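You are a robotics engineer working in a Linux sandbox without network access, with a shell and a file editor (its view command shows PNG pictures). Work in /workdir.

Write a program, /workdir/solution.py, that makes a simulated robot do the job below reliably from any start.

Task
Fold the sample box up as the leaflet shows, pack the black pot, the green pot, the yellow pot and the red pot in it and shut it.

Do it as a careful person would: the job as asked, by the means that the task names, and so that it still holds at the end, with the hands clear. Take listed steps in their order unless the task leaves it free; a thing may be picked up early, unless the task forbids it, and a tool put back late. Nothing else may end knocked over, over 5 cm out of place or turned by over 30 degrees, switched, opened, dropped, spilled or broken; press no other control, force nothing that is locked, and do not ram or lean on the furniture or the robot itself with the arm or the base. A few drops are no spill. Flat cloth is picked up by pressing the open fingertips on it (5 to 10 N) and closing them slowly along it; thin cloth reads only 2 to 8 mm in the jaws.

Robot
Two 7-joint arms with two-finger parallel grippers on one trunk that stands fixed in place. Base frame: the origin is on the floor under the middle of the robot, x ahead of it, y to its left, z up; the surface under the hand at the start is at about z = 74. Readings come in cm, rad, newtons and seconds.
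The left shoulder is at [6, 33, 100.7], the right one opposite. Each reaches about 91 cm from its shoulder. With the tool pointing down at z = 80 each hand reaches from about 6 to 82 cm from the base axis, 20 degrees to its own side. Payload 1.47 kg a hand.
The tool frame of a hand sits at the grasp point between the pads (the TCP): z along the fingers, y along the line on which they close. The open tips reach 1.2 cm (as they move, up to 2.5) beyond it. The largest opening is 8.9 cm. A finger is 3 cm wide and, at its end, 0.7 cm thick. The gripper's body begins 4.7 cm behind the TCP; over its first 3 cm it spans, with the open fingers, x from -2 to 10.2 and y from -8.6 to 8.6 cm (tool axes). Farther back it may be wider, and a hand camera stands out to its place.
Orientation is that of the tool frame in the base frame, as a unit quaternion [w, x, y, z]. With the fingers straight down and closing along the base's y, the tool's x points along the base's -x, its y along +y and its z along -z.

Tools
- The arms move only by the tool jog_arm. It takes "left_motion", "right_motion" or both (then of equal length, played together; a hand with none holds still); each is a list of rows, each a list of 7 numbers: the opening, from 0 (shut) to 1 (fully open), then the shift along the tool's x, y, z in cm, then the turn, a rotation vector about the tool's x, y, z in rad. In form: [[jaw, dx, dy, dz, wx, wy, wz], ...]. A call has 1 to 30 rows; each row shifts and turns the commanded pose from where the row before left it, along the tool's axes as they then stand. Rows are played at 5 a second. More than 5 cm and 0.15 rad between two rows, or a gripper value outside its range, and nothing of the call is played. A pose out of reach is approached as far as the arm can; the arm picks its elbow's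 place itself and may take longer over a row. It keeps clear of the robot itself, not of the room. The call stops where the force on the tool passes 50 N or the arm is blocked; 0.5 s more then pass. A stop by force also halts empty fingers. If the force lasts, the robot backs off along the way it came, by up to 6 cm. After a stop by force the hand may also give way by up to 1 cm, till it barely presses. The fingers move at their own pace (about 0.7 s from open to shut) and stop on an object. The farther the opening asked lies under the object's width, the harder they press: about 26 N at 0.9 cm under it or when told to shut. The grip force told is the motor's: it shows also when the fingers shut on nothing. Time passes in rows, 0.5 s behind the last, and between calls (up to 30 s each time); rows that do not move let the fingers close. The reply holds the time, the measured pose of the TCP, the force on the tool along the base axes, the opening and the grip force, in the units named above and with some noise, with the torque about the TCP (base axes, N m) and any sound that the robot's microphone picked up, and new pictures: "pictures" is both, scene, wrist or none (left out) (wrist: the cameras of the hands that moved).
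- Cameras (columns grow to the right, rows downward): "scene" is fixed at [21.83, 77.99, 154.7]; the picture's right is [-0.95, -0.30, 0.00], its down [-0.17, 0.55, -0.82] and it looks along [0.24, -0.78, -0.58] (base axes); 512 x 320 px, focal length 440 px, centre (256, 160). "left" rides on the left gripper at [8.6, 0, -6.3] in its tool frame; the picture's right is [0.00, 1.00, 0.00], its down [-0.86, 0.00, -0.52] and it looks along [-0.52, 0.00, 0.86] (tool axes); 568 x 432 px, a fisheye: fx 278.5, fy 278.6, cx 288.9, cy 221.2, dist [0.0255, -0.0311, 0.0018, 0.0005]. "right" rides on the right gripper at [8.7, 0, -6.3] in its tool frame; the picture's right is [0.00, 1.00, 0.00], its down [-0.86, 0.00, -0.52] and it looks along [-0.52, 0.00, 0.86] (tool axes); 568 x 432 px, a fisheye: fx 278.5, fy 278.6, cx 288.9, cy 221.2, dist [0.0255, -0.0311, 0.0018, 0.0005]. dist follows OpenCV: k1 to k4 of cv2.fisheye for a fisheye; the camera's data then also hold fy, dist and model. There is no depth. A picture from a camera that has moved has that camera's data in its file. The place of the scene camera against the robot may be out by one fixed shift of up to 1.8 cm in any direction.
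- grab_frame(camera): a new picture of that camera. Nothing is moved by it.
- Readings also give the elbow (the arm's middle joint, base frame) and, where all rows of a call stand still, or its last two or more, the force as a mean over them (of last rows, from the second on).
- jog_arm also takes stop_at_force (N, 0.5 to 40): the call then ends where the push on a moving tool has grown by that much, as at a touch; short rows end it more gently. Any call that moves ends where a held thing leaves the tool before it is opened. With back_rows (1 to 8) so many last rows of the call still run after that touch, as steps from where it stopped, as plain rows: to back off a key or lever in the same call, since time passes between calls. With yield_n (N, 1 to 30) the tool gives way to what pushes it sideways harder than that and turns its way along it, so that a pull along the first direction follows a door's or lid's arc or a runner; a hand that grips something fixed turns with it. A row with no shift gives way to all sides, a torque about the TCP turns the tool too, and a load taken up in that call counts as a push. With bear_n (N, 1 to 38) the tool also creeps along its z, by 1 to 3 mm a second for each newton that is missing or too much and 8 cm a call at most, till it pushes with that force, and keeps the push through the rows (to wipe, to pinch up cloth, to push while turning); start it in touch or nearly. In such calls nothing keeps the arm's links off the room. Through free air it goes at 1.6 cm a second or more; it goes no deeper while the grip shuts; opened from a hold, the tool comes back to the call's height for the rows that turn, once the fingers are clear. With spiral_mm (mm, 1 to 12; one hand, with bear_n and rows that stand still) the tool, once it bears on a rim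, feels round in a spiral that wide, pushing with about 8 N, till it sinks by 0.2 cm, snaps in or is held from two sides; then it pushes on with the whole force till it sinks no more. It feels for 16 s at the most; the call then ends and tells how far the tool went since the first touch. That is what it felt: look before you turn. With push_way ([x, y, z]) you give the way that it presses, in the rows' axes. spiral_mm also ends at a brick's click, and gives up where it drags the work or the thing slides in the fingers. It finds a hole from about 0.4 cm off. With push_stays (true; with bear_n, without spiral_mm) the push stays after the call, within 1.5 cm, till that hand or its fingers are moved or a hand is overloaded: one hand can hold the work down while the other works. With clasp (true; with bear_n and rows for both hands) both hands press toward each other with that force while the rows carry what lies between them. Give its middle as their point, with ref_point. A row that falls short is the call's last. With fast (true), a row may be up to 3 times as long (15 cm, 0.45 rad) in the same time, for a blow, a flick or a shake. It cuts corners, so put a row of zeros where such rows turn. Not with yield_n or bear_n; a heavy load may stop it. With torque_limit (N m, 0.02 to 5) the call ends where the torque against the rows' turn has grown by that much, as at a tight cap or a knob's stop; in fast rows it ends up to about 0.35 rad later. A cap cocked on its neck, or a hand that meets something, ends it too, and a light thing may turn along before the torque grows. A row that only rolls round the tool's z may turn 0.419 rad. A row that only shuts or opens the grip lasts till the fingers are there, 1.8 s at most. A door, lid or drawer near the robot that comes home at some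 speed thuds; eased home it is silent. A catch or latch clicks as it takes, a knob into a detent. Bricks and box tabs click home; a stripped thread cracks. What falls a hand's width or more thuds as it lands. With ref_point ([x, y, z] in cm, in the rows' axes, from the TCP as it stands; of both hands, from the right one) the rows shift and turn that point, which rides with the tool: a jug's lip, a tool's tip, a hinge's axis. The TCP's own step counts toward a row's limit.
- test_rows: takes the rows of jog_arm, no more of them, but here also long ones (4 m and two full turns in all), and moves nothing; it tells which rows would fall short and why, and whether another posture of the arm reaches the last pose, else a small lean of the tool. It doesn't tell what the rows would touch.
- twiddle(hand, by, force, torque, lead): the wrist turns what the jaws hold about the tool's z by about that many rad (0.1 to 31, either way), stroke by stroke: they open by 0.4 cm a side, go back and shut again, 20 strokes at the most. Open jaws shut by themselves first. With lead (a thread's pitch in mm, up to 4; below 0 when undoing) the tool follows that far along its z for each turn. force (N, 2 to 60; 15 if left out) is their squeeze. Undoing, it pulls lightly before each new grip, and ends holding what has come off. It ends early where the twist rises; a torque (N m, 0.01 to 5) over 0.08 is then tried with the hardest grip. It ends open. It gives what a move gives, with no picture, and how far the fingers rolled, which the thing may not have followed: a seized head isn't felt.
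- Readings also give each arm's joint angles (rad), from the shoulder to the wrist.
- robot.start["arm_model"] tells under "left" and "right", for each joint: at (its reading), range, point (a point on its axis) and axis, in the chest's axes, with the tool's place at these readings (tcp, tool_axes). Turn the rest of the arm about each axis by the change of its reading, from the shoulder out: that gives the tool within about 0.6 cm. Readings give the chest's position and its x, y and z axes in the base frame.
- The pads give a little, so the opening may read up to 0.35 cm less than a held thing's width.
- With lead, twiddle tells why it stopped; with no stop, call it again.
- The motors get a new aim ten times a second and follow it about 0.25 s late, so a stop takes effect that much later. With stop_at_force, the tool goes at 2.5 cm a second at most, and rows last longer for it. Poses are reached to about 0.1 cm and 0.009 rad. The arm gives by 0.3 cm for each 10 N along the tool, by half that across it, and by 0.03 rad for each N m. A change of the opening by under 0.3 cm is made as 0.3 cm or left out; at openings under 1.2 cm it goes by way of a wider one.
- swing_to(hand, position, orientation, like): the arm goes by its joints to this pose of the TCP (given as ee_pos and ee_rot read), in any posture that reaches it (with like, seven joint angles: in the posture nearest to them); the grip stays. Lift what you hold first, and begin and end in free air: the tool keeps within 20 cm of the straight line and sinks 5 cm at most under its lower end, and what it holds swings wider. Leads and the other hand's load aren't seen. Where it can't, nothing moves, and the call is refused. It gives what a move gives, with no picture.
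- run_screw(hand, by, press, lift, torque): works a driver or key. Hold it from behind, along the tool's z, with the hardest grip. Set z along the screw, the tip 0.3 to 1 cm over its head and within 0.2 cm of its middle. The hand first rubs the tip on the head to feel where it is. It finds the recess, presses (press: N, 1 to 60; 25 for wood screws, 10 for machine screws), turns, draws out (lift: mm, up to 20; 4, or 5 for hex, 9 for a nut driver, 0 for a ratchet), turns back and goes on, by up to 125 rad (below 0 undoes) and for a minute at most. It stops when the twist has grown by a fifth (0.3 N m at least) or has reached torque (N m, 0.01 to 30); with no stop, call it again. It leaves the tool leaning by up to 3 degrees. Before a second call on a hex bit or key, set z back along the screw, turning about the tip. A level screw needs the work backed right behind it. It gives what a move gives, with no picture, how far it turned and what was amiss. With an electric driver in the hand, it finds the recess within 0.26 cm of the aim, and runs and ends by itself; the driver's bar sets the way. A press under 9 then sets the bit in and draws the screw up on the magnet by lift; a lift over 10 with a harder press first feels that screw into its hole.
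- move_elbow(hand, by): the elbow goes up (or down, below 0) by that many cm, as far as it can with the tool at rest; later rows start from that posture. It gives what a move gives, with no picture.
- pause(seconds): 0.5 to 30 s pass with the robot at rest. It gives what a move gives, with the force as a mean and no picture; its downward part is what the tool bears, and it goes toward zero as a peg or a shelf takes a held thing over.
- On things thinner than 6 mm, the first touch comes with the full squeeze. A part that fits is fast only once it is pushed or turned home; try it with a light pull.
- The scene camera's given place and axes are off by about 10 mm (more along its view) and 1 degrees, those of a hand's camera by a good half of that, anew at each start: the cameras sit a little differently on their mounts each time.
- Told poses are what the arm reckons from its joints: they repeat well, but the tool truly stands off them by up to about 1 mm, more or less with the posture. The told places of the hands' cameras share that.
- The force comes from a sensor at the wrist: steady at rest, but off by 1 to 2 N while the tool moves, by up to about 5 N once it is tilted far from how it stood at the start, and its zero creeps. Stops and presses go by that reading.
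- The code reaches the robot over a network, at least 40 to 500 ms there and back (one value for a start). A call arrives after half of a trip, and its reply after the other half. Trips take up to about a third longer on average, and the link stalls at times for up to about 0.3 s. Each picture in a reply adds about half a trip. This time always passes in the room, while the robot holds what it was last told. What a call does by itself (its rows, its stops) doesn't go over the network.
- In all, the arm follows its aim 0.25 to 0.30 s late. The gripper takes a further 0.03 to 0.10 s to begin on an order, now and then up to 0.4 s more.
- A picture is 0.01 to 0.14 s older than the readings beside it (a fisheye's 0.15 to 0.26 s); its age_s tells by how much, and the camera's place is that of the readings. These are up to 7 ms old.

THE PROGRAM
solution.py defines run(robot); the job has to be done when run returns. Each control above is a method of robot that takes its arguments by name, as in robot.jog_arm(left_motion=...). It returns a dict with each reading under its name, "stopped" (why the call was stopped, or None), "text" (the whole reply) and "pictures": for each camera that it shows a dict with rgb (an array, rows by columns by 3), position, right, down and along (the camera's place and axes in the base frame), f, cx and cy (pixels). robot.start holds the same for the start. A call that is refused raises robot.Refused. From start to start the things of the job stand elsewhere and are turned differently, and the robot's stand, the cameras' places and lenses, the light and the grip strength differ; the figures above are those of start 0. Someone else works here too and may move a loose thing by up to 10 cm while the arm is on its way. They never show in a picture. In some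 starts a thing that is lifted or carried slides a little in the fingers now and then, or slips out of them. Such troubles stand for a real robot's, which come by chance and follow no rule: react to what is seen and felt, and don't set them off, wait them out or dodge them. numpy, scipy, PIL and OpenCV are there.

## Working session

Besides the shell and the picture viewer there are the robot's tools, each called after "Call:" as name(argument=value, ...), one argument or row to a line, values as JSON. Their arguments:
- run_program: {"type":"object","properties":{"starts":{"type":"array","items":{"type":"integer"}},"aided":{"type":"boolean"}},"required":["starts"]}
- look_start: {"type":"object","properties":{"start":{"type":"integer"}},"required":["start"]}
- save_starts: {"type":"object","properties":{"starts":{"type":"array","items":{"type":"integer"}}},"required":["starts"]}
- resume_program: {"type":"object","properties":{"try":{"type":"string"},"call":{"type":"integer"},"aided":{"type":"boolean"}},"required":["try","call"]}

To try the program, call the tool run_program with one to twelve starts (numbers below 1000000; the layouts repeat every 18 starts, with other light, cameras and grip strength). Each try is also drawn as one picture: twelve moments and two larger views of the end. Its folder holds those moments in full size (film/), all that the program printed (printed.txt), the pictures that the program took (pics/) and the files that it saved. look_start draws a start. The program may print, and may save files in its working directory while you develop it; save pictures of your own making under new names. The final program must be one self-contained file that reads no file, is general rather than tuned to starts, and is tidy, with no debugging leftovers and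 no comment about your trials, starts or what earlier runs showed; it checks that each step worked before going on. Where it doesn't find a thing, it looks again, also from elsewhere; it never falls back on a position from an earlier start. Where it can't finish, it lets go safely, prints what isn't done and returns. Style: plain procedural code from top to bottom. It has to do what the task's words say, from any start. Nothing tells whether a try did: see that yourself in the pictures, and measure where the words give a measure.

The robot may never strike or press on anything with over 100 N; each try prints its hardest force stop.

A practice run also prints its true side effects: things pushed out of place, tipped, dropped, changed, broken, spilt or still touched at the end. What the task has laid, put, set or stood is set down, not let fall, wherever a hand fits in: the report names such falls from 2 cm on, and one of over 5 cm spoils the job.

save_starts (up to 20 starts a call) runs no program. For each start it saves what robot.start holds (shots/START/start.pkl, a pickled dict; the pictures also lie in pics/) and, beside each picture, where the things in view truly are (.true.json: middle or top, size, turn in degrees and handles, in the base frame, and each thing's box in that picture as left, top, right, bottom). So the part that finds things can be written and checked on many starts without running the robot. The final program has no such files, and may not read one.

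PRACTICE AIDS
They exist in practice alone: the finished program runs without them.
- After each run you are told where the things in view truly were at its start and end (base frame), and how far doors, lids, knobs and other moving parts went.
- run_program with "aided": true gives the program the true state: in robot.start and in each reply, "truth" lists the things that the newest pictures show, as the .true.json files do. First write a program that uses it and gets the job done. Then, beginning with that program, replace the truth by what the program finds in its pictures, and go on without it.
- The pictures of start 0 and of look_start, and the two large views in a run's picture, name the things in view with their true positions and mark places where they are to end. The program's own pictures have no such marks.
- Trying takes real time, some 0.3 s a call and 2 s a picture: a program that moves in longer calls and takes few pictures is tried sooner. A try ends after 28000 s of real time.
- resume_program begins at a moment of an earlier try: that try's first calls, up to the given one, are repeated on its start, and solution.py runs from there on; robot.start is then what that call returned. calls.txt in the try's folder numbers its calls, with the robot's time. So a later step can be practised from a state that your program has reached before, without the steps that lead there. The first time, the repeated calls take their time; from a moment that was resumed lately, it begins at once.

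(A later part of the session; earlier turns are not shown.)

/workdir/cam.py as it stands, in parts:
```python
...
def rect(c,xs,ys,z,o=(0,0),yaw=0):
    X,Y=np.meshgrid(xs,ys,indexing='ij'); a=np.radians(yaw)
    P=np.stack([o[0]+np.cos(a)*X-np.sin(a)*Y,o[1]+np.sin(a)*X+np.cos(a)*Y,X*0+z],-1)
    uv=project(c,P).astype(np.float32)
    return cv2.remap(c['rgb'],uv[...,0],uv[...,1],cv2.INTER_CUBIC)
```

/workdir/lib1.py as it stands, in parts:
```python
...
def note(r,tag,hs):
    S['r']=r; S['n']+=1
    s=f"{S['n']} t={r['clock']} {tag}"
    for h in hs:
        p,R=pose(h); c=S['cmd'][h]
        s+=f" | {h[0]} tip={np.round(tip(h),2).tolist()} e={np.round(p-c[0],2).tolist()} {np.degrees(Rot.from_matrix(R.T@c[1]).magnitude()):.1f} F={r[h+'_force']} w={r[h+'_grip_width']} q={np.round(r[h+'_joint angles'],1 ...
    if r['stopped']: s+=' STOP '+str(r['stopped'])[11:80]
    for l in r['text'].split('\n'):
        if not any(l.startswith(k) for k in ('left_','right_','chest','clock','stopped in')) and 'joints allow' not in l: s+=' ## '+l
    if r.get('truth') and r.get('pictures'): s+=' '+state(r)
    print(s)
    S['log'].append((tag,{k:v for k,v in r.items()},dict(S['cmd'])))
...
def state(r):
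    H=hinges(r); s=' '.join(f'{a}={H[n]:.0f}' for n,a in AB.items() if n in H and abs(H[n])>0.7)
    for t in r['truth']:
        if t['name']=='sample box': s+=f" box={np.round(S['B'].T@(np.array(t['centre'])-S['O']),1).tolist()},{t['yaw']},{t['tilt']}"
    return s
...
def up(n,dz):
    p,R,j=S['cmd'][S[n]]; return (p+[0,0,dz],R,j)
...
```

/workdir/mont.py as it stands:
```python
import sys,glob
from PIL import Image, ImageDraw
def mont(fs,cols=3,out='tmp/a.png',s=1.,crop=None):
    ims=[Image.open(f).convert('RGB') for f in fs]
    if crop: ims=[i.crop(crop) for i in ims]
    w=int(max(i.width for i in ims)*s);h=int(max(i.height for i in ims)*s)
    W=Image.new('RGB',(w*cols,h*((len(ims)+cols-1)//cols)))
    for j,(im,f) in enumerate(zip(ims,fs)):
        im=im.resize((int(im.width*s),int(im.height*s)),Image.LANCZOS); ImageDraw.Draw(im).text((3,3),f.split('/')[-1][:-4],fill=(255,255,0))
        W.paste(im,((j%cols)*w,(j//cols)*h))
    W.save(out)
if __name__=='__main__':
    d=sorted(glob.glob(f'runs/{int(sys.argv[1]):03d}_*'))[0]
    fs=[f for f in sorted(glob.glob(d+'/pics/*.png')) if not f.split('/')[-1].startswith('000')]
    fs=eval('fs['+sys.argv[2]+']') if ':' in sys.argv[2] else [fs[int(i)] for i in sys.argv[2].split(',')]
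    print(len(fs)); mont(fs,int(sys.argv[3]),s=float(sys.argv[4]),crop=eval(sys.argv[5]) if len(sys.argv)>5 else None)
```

```bash
cd /workdir && python3 - <<'EOF'
from mont import mont
mont([f'shots/{s}/pics/000_scene.png' for s in range(18) if s not in (6,0)],4,s=.75)
EOF
```

```text
(no output)
```

View /workdir/tmp/a.png

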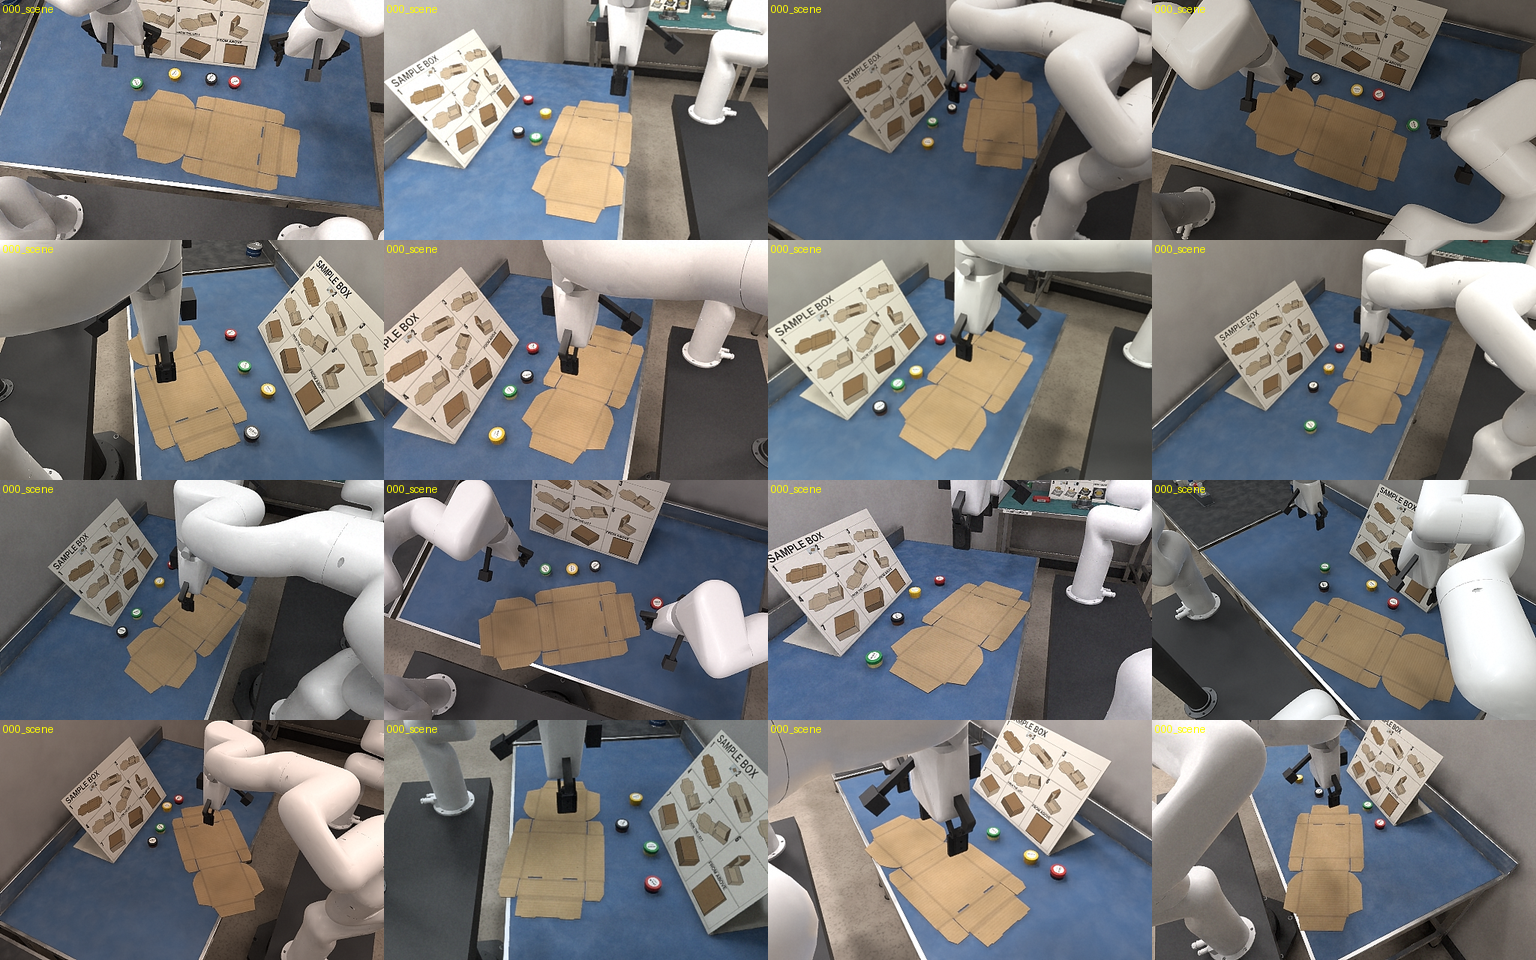

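```bash
cd /workdir && cat > lay.py <<'EOF'
import json,glob,pickle,numpy as np
def layout(s):
    T={}
    for f in glob.glob(f'/workdir/shots/{s}/pics/*.true.json'):
        j=json.load(open(f))
        for t in (j if isinstance(j,list) else j.get('things',j)): T[t['name']]=t
    return T,pickle.load(open(f'/workdir/shots/{s}/start.pkl','rb'))
EOF
python3 - <<'EOF'
from lay import *; from cam import *; import cv2
ims=[]
for s in (0,3,5,11,13,14,16,17,8,15):
    T,st=layout(s); b=T['sample box']; c=st['pictures']['scene']
    xs=np.arange(90,10,-.25); ys=np.arange(50,-55,-.25)
    im=rect(c,xs,ys,74.2)
    for n in ('left','right'):
        w=rect(st['pictures'][n],xs,ys,74.2)
    im=np.ascontiguousarray(im); cv2.putText(im,str(s),(5,20),0,.7,(255,255,0),2)
    for x in (20,30,40,50,60,70,80): cv2.line(im,(0,int((90-x)*4)),(8,int((90-x)*4)),(255,0,0),2)
    cv2.line(im,(200,300),(200,320),(255,0,0),2)
    ims.append(im)
cv2.imwrite('tmp/a.png',np.vstack([np.hstack(ims[i:i+4]+[ims[0]*0]*(4-len(ims[i:i+4]))) for i in (0,4,8)])[...,::-1])
EOF
```

```text
(no output)
```

View /workdir/tmp/a.png

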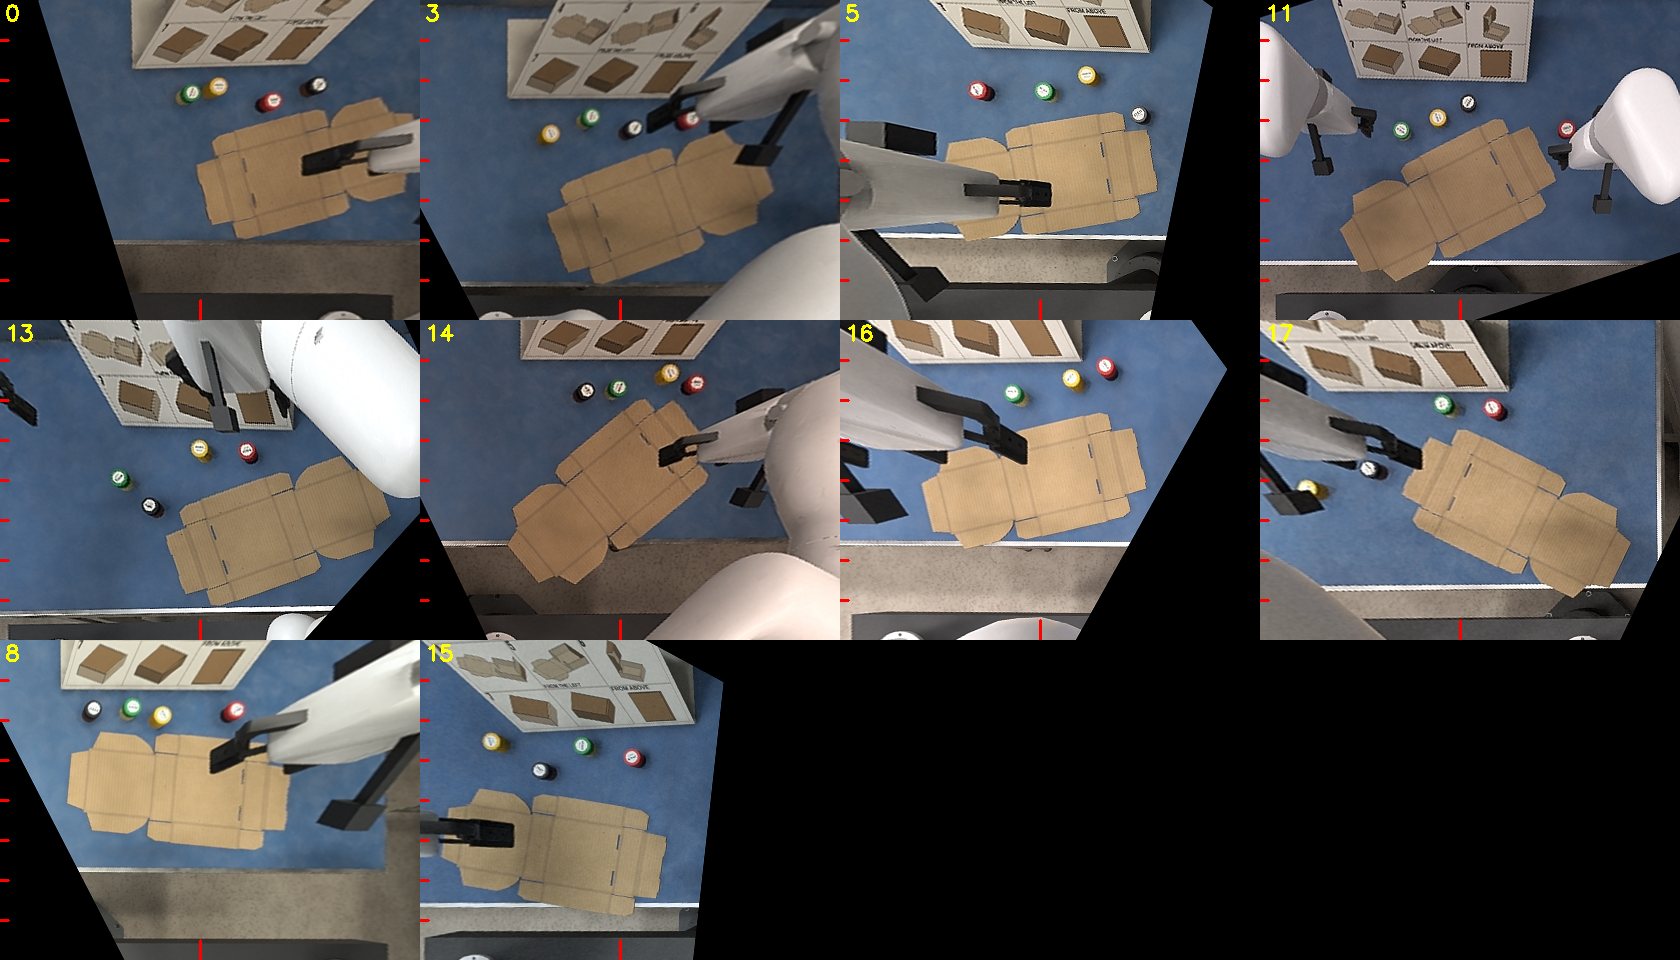

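```bash
mkdir -p /workdir/src && cd /workdir/src && cat > a_core.py <<'EOF'
"""Fold the sample box, pack the four pots in it and shut it.

Lengths are in cm and angles in degrees. Most places are given in the box
frame: its origin is on the table under the middle of the box's floor, y points
to the lid and x away from the robot (so it is a mirrored frame when the lid
lies to the robot's right). The "lid hand" is the one on the lid's side, the
"front hand" is the other.
"""
import cv2
import numpy as np
from scipy.optimize import least_squares
from scipy.spatial.transform import Rotation

X, Y, Z = np.eye(3)
HANDS = ("left", "right")
SIDES = {-1: "near", 1: "far"}
ENDS = {-1: "front", 1: "back"}
COLOURS = ("black", "green", "yellow", "red")

CARD = 0.3
POT_HEIGHT = 2.5
SLOTS = np.array([[-3.5, 3.6, CARD], [3.5, 3.6, CARD], [-3.5, -3.1, CARD], [3.5, -3.1, CARD]])

FULL_OPENING = 8.89
POSTURE = [0.2, 0.1, 0.4, 2.0, 0.0, 1.0, 0.6]
JOINT_GIVE = np.array([0.4, 1.1, 1.3, 1.1, 3.0, 1.7, 8.0]) * 1e-5
EVEN_GIVE = 0.025

now = {}


def sin(angle):
    return np.sin(np.radians(angle))


def cos(angle):
    return np.cos(np.radians(angle))


def turn(vector):
    return Rotation.from_rotvec(vector, degrees=True).as_matrix()


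def need(condition, complaint):
    if not condition:
        raise RuntimeError(complaint)


# ------------------------------------------------------------------ the blank

def mirrored(half):
    return half + [(-x, y) for x, y in reversed(half)]


# name: (parent, distance of the crease from the origin, way out from it, flat outline)
PANELS = {
    "floor": (None, 0.0, Y, mirrored([(8.15, -8.65), (8.15, 8.66)])),
    "front wall": ("floor", 8.65, -Y, mirrored([(8.15, -8.65), (8.15, -13.75)])),
    "wall top": ("front wall", 13.75, -Y, mirrored([(7.8, -13.75), (7.8, -14.43)])),
    "inner wall": ("wall top", 14.43, -Y, mirrored(
        [(7.8, -14.43), (7.5, -19.15), (6.07, -19.15), (6.07, -19.43), (2.8, -19.43), (2.8, -19.15)])),
    "back wall": ("floor", 8.66, Y, mirrored([(8.15, 8.66), (8.15, 13.76)])),
    "lid": ("back wall", 13.76, Y, mirrored([(7.85, 13.76), (7.85, 30.07)])),
    "flap": ("lid", 30.07, Y, mirrored([(7.3, 30.07), (6.1, 34.4)])),
}
for s, side in SIDES.items():
    PANELS[f"{side} side"] = ("floor", 8.15, s * X, [
        (s * 8.15, -8.32), (s * 13.15, -8.32), (s * 13.15, 8.32), (s * 8.15, 8.32)])
    PANELS[f"{side} wing"] = ("lid", 7.72, s * X, [(s * x, y) for x, y in (
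        (7.72, 14.35), (9.22, 15.1), (10.72, 16.9), (12.05, 19.2), (12.05, 28.2), (7.72, 29.85))])
    for e, end in ENDS.items():
        PANELS[f"{side} {end} ear"] = (f"{side} side", 8.32, e * Y, [(s * x, e * y) for x, y in (
            (8.4, 8.32), (13.0, 8.32), (13.0, 12.2), (12.0, 14.2), (8.4, 14.2))])


def box_frame(place=None):
    """Origin and axes of the box frame for a place (x, y, turn) of the box."""
    x, y, yaw = now["place"] if place is None else place
    return np.array([x, y, now["table"]]), turn(yaw * Z) @ np.diag([1, now["mirror"], 1])


def to_box(points, place=None):
    origin, axes = box_frame(place)
    return (points - origin) @ axes


def to_base(points, place=None):
    origin, axes = box_frame(place)
    return points @ axes.T + origin


def folded(place, angles):
    """For each panel, the rotation and shift that take it from the flat blank to the base frame."""
    origin, axes = box_frame(place)
    frames = {None: (axes, origin)}
    for name, (parent, distance, out, _) in PANELS.items():
        axes, origin = frames[parent]
        crease = distance * out + CARD / 2 * Z
        fold = turn(angles[name] * np.cross(out, Z))
        frames[name] = (axes @ fold, origin + axes @ (crease - fold @ crease))
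    return [frames[name] for name in PANELS]


def faces(place, angles):
    """The corners of both faces of every panel, in the base frame."""
    return [np.array([(x, y, z) for x, y in panel[3]]) @ axes.T + origin
            for panel, (axes, origin) in zip(PANELS.values(), folded(place, angles)) for z in (0, CARD)]


def rim_points():
    """Points along the panels' edges: their panel, flat position and the edge's direction."""
    index, points, ways = [], [], []
    for i, (_, _, _, outline) in enumerate(PANELS.values()):
        corners = np.array([(x, y, CARD / 2) for x, y in outline])
        for a, b in zip(corners, np.roll(corners, -1, axis=0)):
            length = np.linalg.norm(b - a)
            for along in np.arange(0.5, length - 0.45, 0.5):
                index.append(i)
                points.append(a + (b - a) * along / length)
                ways.append((b - a) / length)
    return np.array(index), np.array(points), np.array(ways)


RIM_PANEL, RIM_POINT, RIM_WAY = rim_points()


# ------------------------------------------------------------------- the arms

def reading(hand, name):
    return now["reply"][f"{hand}_{name}"]


def tool_pose(hand):
    w, x, y, z = reading(hand, "ee_rot")
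    return np.array(reading(hand, "ee_pos"), float), Rotation.from_quat([x, y, z, w]).as_matrix()


def take_stock(hand):
    """Take the measured pose as the one from which the next rows start."""
    now["aim"][hand] = (*tool_pose(hand), now["aim"][hand][2])


def finger_reach(opening):
    """How far the fingertips stand out beyond the TCP."""
    return np.sqrt(5.5 ** 2 - ((opening - 1.8) / 2) ** 2) - 2.98


def tip(hand):
    position, axes = tool_pose(hand)
    return to_box(position + axes[:, 2] * finger_reach(min(reading(hand, "grip_width"), FULL_OPENING)))


def force(hand):
    return np.array(reading(hand, "force")) @ box_frame()[1]


def give(hand, load):
    """How far the fingertips yield to a force on them, in the arm's present posture."""
    model = now["arm model"][hand]
    axes, origin = np.eye(3), np.array(now["reply"]["chest position"], float)
    levers = []
    for point, axis, zero, angle in zip(
            np.array(model["point"]), np.array(model["axis"]), model["at"], reading(hand, "joint angles")):
        levers.append(np.cross(axes @ axis, to_base(tip(hand)) - (axes @ point + origin)))
        joint = turn(np.degrees(angle - zero) * axis)
        axes, origin = axes @ joint, origin + axes @ (point - joint @ point)
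    jacobian = np.array(levers) @ box_frame()[1]
    return jacobian.T @ (JOINT_GIVE * (jacobian @ load)) + EVEN_GIVE * load


def stance(camera=0.0, x=0.0, y=0.0):
    """Tool axes: fingers down, the camera at that bearing, the wrist leaning so far toward x and y."""
    return turn([-y, x, 0]) @ turn(camera * Z) @ np.diag([1.0, -1.0, -1.0])


def pose(point, axes, opening=0.0, offset=(0, 0, 0), place=None):
    """The aim that puts the fingertips, or a point at that offset from them, at a point."""
    position = np.array(point, float) - axes @ (np.array(offset, float) + finger_reach(opening) * Z)
    return to_base(position, place), box_frame(place)[1] @ axes @ np.diag([1, now["mirror"], 1]), opening


def touching(point, axes, way=-Z):
    """The aim that puts the corner of the shut fingertips that leads along a way at a point."""
    lead = np.clip(20 * (way @ axes), -1, 1)
    return pose(point, axes, offset=lead * [1.5, 0.45, 0])


def shifted(hand, shift=(0, 0, 0), opening=None):
    position, axes, old = now["aim"][hand]
    return position + box_frame()[1] @ np.array(shift, float), axes, old if opening is None else opening


def play(paths, step=4.0, dwell=0, **options):
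    """Move each hand through its list of aims, all in step; give the reason of a stop, if any."""
    count = max(len(path) for path in paths.values()) + dwell
    rows = {hand: [] for hand in paths}
    for i in range(count):
        legs = {}
        for hand, path in paths.items():
            start, axes, _ = now["aim"][hand]
            end, end_axes, opening = now["aim"][hand] = path[min(i, len(path) - 1)]
            legs[hand] = (axes, end - start, Rotation.from_matrix(axes.T @ end_axes).as_rotvec(), opening)
        parts = max(max(1, np.linalg.norm(shift) / step, np.linalg.norm(twist) / 0.14)
                    for _, shift, twist, _ in legs.values())
        parts = int(np.ceil(parts - 1e-6))
        for hand, (axes, shift, twist, opening) in legs.items():
            for _ in range(parts):
                row = [np.clip(opening / FULL_OPENING, 0, 1), *(shift @ axes / parts), *(twist / parts)]
                rows[hand].append([float(value) for value in row])
                axes = axes @ Rotation.from_rotvec(twist / parts).as_matrix()
    for first in range(0, max(len(each) for each in rows.values()), 30):
        motions = {f"{hand}_motion": rows[hand][first:first + 30] for hand in paths}
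        reply = now["reply"] = now["robot"].jog_arm(**motions, **options)
        now["clicks"] += reply["text"].count("click")
        if reply["stopped"]:
            for hand in paths:
                take_stock(hand)
            return reply["stopped"]
    return None


def move(paths, **options):
    """A move that has to run to its end."""
    stop = play(paths, **options)
    need(not stop, f"a move was stopped ({stop})")
    need("out of reach" not in now["reply"]["text"], "a pose was out of reach")


def travel(paths, **options):
    """A move that ends in free air, where any miss can be measured and made up."""
    for _ in range(3):
        stop = play(paths, dwell=2, **options)
        need(not stop, f"a move was stopped ({stop})")
        missed = {}
        for hand, path in paths.items():
            position, axes = tool_pose(hand)
            twist = Rotation.from_matrix(axes.T @ path[-1][1]).magnitude()
            if np.linalg.norm(position - path[-1][0]) > 0.2 or twist > 0.015:
                take_stock(hand)
                missed[hand] = path[-1:]
        paths = missed
        if not paths:
            return
    need(all(np.linalg.norm(tool_pose(hand)[0] - path[-1][0]) < 0.6 for hand, path in paths.items()),
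         "a pose was out of reach")


def swing(hand, aim):
    x, y, z, w = Rotation.from_matrix(aim[1]).as_quat().tolist()
    now["reply"] = now["robot"].swing_to(hand=hand, position=aim[0].tolist(), orientation=[w, x, y, z], like=POSTURE)
    take_stock(hand)


def wait(seconds):
    now["reply"] = now["robot"].pause(seconds=seconds)


EOF
cat > b_vision.py <<'EOF'
# ---------------------------------------------------------------- the cameras

CELL = 0.25
MAP_X, MAP_Y = np.meshgrid(np.arange(0, 110, CELL), np.arange(-80, 80, CELL), indexing="ij")


def new_view(name, picture):
    rgb = cv2.GaussianBlur(np.asarray(picture["rgb"], np.float32), (0, 0), 0.7)
    warmth = rgb[..., 0] - rgb[..., 2]
    return {"name": name, "lens": picture, "rgb": rgb, "warmth": warmth, "tint": warmth / (rgb.sum(axis=2) + 30),
            "position": np.array(picture["position"], float),
            "axes": np.array([picture[axis] for axis in ("right", "down", "along")], float).T}


def snap(*names):
    return [new_view(name, now["robot"].grab_frame(camera=name)["pictures"][name]) for name in names]


def camera_pose(view, mounts=None):
    """The told place and axes of a camera, put right for how it sits on its mount."""
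    mount = (mounts or now["mounts"]).get(view["name"], np.zeros(6))
    return view["position"] + view["axes"] @ mount[:3], view["axes"] @ turn(mount[3:])


def pixels(view, points):
    position, axes = camera_pose(view)
    lens = view["lens"]
    x, y, z = np.moveaxis((points - position) @ axes, -1, 0)
    if lens.get("model") == "fisheye":
        radius = np.hypot(x, y) + 1e-9
        angle = np.minimum(np.arctan2(radius, z), 1.5)
        scale = angle * np.polyval([*lens["dist"][::-1], 1], angle ** 2) / radius
    else:
        scale = 1 / np.maximum(z, 1e-3)
    return np.stack([lens["cx"] + lens["f"] * scale * x, lens["cy"] + lens.get("fy", lens["f"]) * scale * y], -1)


def sample(view, layer, points):
    spots = np.clip(pixels(view, points), -10, 3000).astype(np.float32)
    return cv2.remap(view[layer], spots[..., 0], spots[..., 1], cv2.INTER_LINEAR)


def from_above(view, layer, height=0.0):
    """A layer of a picture as a map of the level plane at that height over the table."""
    return sample(view, layer, np.dstack([MAP_X, MAP_Y, np.full(MAP_X.shape, now["table"] + height)]))


def card_or_table(view):
    """A map that is 1 where the picture has the card's colour, -1 where it has the table's, else 0."""
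    tint = from_above(view, "tint")
    return (tint > 0.09).astype(np.float32) - (tint < -0.07)


def on_table(points, eye):
    """Where points fall on the table as seen from a camera."""
    drop = np.maximum(eye[2] - points[..., 2:], 3.0)
    return eye + (points - eye) * (eye[2] - now["table"]) / drop


def cells(points):
    return (points[..., :2] - [MAP_X[0, 0], MAP_Y[0, 0]]) / CELL


def value_at(chart, points):
    row, column = np.clip(np.round(cells(points)).astype(int), 0, np.array(chart.shape[:2]) - 1).T
    return chart[row, column]


def silhouette(view, outlines):
    """A map of the table that the box hides from a camera."""
    eye = camera_pose(view)[0]
    hidden = np.zeros(MAP_X.shape, np.uint8)
    for corners in outlines:
        cv2.fillPoly(hidden, [np.round(16 * cells(on_table(corners, eye))[:, ::-1]).astype(np.int32)], 1, shift=4)
    return hidden


def disc(radius, cell=CELL):
    span = np.arange(-int(radius / cell), int(radius / cell) + 1) * cell
    return (np.hypot(*np.meshgrid(span, span)) <= radius).astype(np.uint8)


def search_box(views, yaws):
    """The place at which the box's silhouette best matches the pictures, and the match (1 at most)."""
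    best = (-1.0, now["place"])
    charts = [card_or_table(view)[::2, ::2] for view in views]
    for yaw in yaws:
        x, y, _ = now["place"]
        outlines = faces((x, y, yaw), now["angles"])
        spectrum = 0
        for view, chart in zip(views, charts):
            inside = silhouette(view, outlines)[::2, ::2]
            ring = cv2.dilate(inside, disc(2.5, 2 * CELL)) - inside
            pattern = (inside / max(inside.sum(), 1) - ring / max(ring.sum(), 1)).astype(np.float32)
            spectrum = spectrum + cv2.mulSpectrums(cv2.dft(chart), cv2.dft(pattern), 0, conjB=True)
        match = np.fft.fftshift(cv2.idft(spectrum, flags=cv2.DFT_SCALE | cv2.DFT_REAL_OUTPUT)) / (2 * len(views))
        shift = (np.array(np.unravel_index(match.argmax(), match.shape)) - np.array(match.shape) // 2) * 2 * CELL
        if match.max() > best[0]:
            best = (match.max(), np.array([x + shift[0], y + shift[1], yaw]))
    return best[1], best[0]


def choose_folds(views, choices):
    """Of several sets of fold angles, take the one that the pictures bear out; the first wins a tie."""
    charts = [card_or_table(view) for view in views]
    scores = []
    for choice in choices:
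        outlines = faces(now["place"], {**now["angles"], **choice})
        covered = sum((chart * silhouette(view, outlines)).sum() for view, chart in zip(views, charts))
        scores.append(covered * CELL ** 2 - 0.03 * sum(abs(choice[name] - choices[0][name]) for name in choice))
    now["angles"].update(choices[int(np.argmax(scores))])


def rim_in_base(place, angles, chosen, offset):
    """Chosen rim points, each moved by an offset in the flat blank, in the base frame."""
    axes, origins = (np.array(part)[RIM_PANEL[chosen]] for part in zip(*folded(place, angles)))
    return np.einsum("nij,nj->ni", axes, RIM_POINT[chosen] + offset) + origins


def find_edges(view, span):
    """Follow the box's silhouette and find the step from card to table within so many pixels of it."""
    place, angles = now["place"], now["angles"]
    eye, axes = camera_pose(view)
    hidden = silhouette(view, faces(place, angles))
    every = np.arange(len(RIM_POINT))
    spot, ahead, above = (on_table(rim_in_base(place, angles, every, offset), eye)
                          for offset in (0, 0.1 * RIM_WAY, 0.1 * Z))
    out = np.cross(ahead - spot, Z)
    out /= np.linalg.norm(out, axis=1, keepdims=True) + 1e-9
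    sign = value_at(hidden, spot - 0.6 * out).astype(int) - value_at(hidden, spot + 0.6 * out)
    chosen = np.flatnonzero(sign)
    out = (sign[:, None] * out)[chosen]
    face = np.sign(((above - spot)[chosen] * out).sum(axis=1))[:, None] * CARD / 2 * Z
    spot = on_table(rim_in_base(place, angles, chosen, face), eye)
    pitch = 0.1 / (np.linalg.norm(pixels(view, spot + 0.1 * out) - pixels(view, spot), axis=1) + 1e-3)

    offsets = np.arange(-span - 3, span + 3.1, 0.5)
    line = spot[:, None] + (pitch[:, None] * offsets)[..., None] * out[:, None]
    warmth, tint = sample(view, "warmth", line), sample(view, "tint", line)
    fall = warmth[:, 4:-8] - warmth[:, 8:-4]
    fitting = (tint[:, :-12] > 0.06) & (tint[:, 12:] < -0.07)
    peak = np.clip(np.argmax(fall * fitting, axis=1), 1, fall.shape[1] - 2)
    rows = np.arange(len(peak))
    before, top, after = (fall[rows, peak + k] for k in (-1, 0, 1))
    found = fitting[rows, peak] & (top >= np.maximum(before, after)) & (top > 8)
    offset = offsets[peak + 6] + 0.25 * (after - before) / (2 * top - before - after + 1e-6)
    rays = (spot + (offset * pitch)[:, None] * out - eye) @ axes
    return view, chosen[found], face[found], out[found], pitch[found], rays[found]


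def fit_box(views, loose=(), calibrate=False):
    """Fit the box's place and the loose folds, or the cameras' mounts, to the edges in the pictures.

    Gives the number of edge points that fit and their share of all that were found.
    """
    cameras = HANDS if calibrate else ()
    values = np.concatenate([now["place"], [0.0], [now["angles"][name] for name in loose],
                             *(now["mounts"][name] for name in cameras)])
    expected = np.concatenate([values[:4 + len(loose)], np.zeros(6 * len(cameras))])
    spread = np.array([10, 10, 20, 0.2] + [5.0] * len(loose) + [0.3] * 6 * len(cameras))

    def unpack(values):
        angles = {**now["angles"], **dict(zip(loose, values[4:]))}
        mounts = {**now["mounts"], **dict(zip(cameras, values[4 + len(loose):].reshape(-1, 6)))}
        return values[:3], angles, mounts

    def misses(values):
        place, angles, mounts = unpack(values)
        parts = []
        for view, chosen, face, out, pitch, rays in edges:
            eye, axes = camera_pose(view, mounts)
            rays = rays @ axes.T
            seen = eye + rays * (now["table"] - eye[2]) / rays[:, 2:]
            model = on_table(rim_in_base(place, angles, chosen, face), eye)
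            parts.append(((seen - model) * out).sum(axis=1) / pitch - values[3])
        return np.concatenate(parts)

    for span, slack in ((16, 4.0), (10, 2.0), (5, 1.0), (3, 0.7)):
        edges = [find_edges(view, span) for view in views]
        for _ in range(2):
            weights = (1 + (misses(values) / slack) ** 2) ** -0.5
            values = least_squares(lambda v: np.concatenate([weights * misses(v), (v - expected) / spread]),
                                   values, method="lm", max_nfev=3 * (len(values) + 1)).x
        now["place"], now["angles"], now["mounts"] = unpack(values)
    edges = [find_edges(view, 8) for view in views]
    good = np.abs(misses(values)) < 1.5
    return good.sum(), good.sum() / max(len(good), 1)


EOF
cat > /workdir/dev_tail.py <<'EOF'
# ======================= development wrapper (not part of the final program)
import sys as _sys, pickle as _pk, copy as _cp, time as _tm, traceback as _tb
_LOG=[]; _OUT=[]; _real_print=print
_AB={'right side':'sR','left side':'sL','right front ear':'eRF','left front ear':'eLF','right back ear':'eRB','left back ear':'eLB','front wall':'fw','wall top':'wt','inner wall':'iw','back wall':'bw','lid':'lid','lid flap':'flap','right lid wing':'wR','left lid wing':'wL'}
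def _note(*a): _OUT.append(' '.join(str(x) for x in a))
def print(*a): _note('PRINT',*a); _real_print(*a)
def _tag():
    f=_sys._getframe(2); names=[]
    while f and f.f_code.co_name not in ('run','_run'):
        if f.f_code.co_name not in ('play','<listcomp>','call','do_job') and not f.f_code.co_name.startswith('_'): names.append(f.f_code.co_name)
        f=f.f_back
    return '.'.join(names[::-1][-3:])
def _truth(r):
    T=r.get('truth') or []; H={t['name'][11:]:t['now'] for t in T if 'now' in t}
    s=' '.join(f'{a}={H[n]:.0f}' for n,a in _AB.items() if n in H and abs(H[n])>.7)
    for t in T:
        if t['name']=='sample box': s+=f" box={t['centre'][:2]},{t['yaw']}"
    return s
def _snapshot(): return _cp.deepcopy({k:v for k,v in now.items() if k not in ('robot','reply')})
class _Robot:
    def __init__(s,r): s.r=r; s.start=r.start; s.Refused=r.Refused; s.n=0
    def __getattr__(s,name):
        def call(**kw):
            tag=_tag(); s.n+=1
            try: r=getattr(s.r,name)(**kw)
            except s.r.Refused as e: _note(s.n,tag,'REFUSED',e); raise
            _LOG.append(dict(n=s.n,tag=tag,name=name,kw=kw,r=dict(r),now=_snapshot()))
            if name=='grab_frame':
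                if r.get('truth'): _note(s.n,tag,'TRUE',_truth(r))
                return r
            old=now['reply']; now['reply']=r; t=f"{s.n} t={r['clock']} {tag}"
            for h in HANDS:
                if h+'_motion' in kw or kw.get('hand')==h:
                    t+=f" | {h[0]} tip={np.round(tip(h),2).tolist()} e={np.round(tool_pose(h)[0]-now['aim'][h][0],1).tolist()} F={np.round(force(h),1).tolist()} w={r[h+'_grip_width']} q={np.round(r[h+'_joint angles'],1).tolist()}"
            if r['stopped']: t+=' STOP '+str(r['stopped'])[:110]
            for l in r['text'].split('\n'):
                if not l.startswith(('left_','right_','chest','clock','stopped in','stops so far')) and 'joints allow' not in l: t+=' ## '+l
            _note(t); now['reply']=old
            return r
        return call
_fit_box=fit_box
def fit_box(*a,**k):
    t=_tm.time(); q=_fit_box(*a,**k)
    _note('   FIT',np.round(now['place'],2).tolist(),q[0],round(q[1],2),' '.join(f"{''.join(w[0] for w in n.split()) if ' ' in n else n}={v:.0f}" for n,v in now['angles'].items() if abs(v)>1.5),f'{_tm.time()-t:.1f}s', {h:np.round(m,2).tolist() for h,m in now['mounts'].items()} if k.get('calibrate') else '')
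    return q
_run=run
def run(robot):
    rb=_Robot(robot)
    try:
        if 'RESUME' in globals():
            L=_pk.load(open(RESUME[0],'rb')); e=[l for l in L if l['n']==RESUME[1]][0]
            now.update(e['now']); now.update(robot=rb,reply=[l for l in L if l['n']<=RESUME[1] and l['name']!='grab_frame'][-1]['r']); rb.n=RESUME[1]
            RESUME[2](rb)
        else: _run(rb)
    finally:
        _pk.dump(_LOG,open('log.pkl','wb')); open('out.txt','w').write('\n'.join(_OUT))
EOF
cd /workdir && cat > t1.py <<'EOF'
exec(open('src/a_core.py').read()+open('src/b_vision.py').read())
from lay import layout
import time
for s in range(18):
    T,st=layout(s); b=T['sample box']
    now.update(table=74.,mirror=1,place=np.array([45.,0,0]),angles=dict.fromkeys(PANELS,0.),mounts={h:np.zeros(6) for h in HANDS})
    views=[new_view(n,p) for n,p in st['pictures'].items()]
    t=time.time(); p,m=search_box(views,range(-180,180,5))
    print(s,p,round(m,2),b['centre'][:2],b['yaw'],round(time.time()-t,1))
EOF
python3 t1.py
```

```text
0 [  45.5  -19.  -165. ] 0.79 [45.7, -18.5] -165.0 0.8
1 [ 36. -15.  -5.] 0.7 [34.7, -13.6] -6.0 0.5
2 [ 46.5 -13.5   0. ] 0.72 [46.2, -13.4] 0.0 0.6
3 [  35.5    0.  -160. ] 0.75 [35.7, -0.2] -160.0 0.5
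4 [38.5 -7.5 -5. ] 0.75 [39.1, -7.7] -4.0 0.5
5 [ 46.5 -11.5  10. ] 0.57 [44.7, -10.9] 10.0 0.5
6 [43.  0.  0.] 0.72 [43.3, 0.1] 0.0 0.5
7 [ 39.5 -18.5  -5. ] 0.75 [39.3, -18.8] -7.0 0.6
8 [53. -2. -5.] 0.73 [53.3, -1.5] -5.0 0.5
9 [ 47. -11.   5.] 0.78 [47.1, -9.7] 4.0 0.5
10 [ 44.    6.5 -15. ] 0.81 [44.6, 6.8] -15.0 0.6
11 [43. -4. 25.] 0.7 [42.7, -3.5] 27.0 0.7
12 [ 39.5 -12.  -15. ] 0.82 [39.5, -10.8] -15.0 0.5
13 [  35.5  -13.  -160. ] 0.64 [36.3, -13.9] -162.0 0.6
14 [50.5 -1.  40. ] 0.6 [50.5, -0.4] 39.0 0.5
15 [ 36.5   7.5 -10. ] 0.68 [36.5, 7.3] -9.0 0.5
16 [51. -6. 15.] 0.7 [50.8, -6.3] 13.0 0.6
17 [ 44.5 -11.  155. ] 0.69 [44.5, -11.1] 153.0 0.5
```

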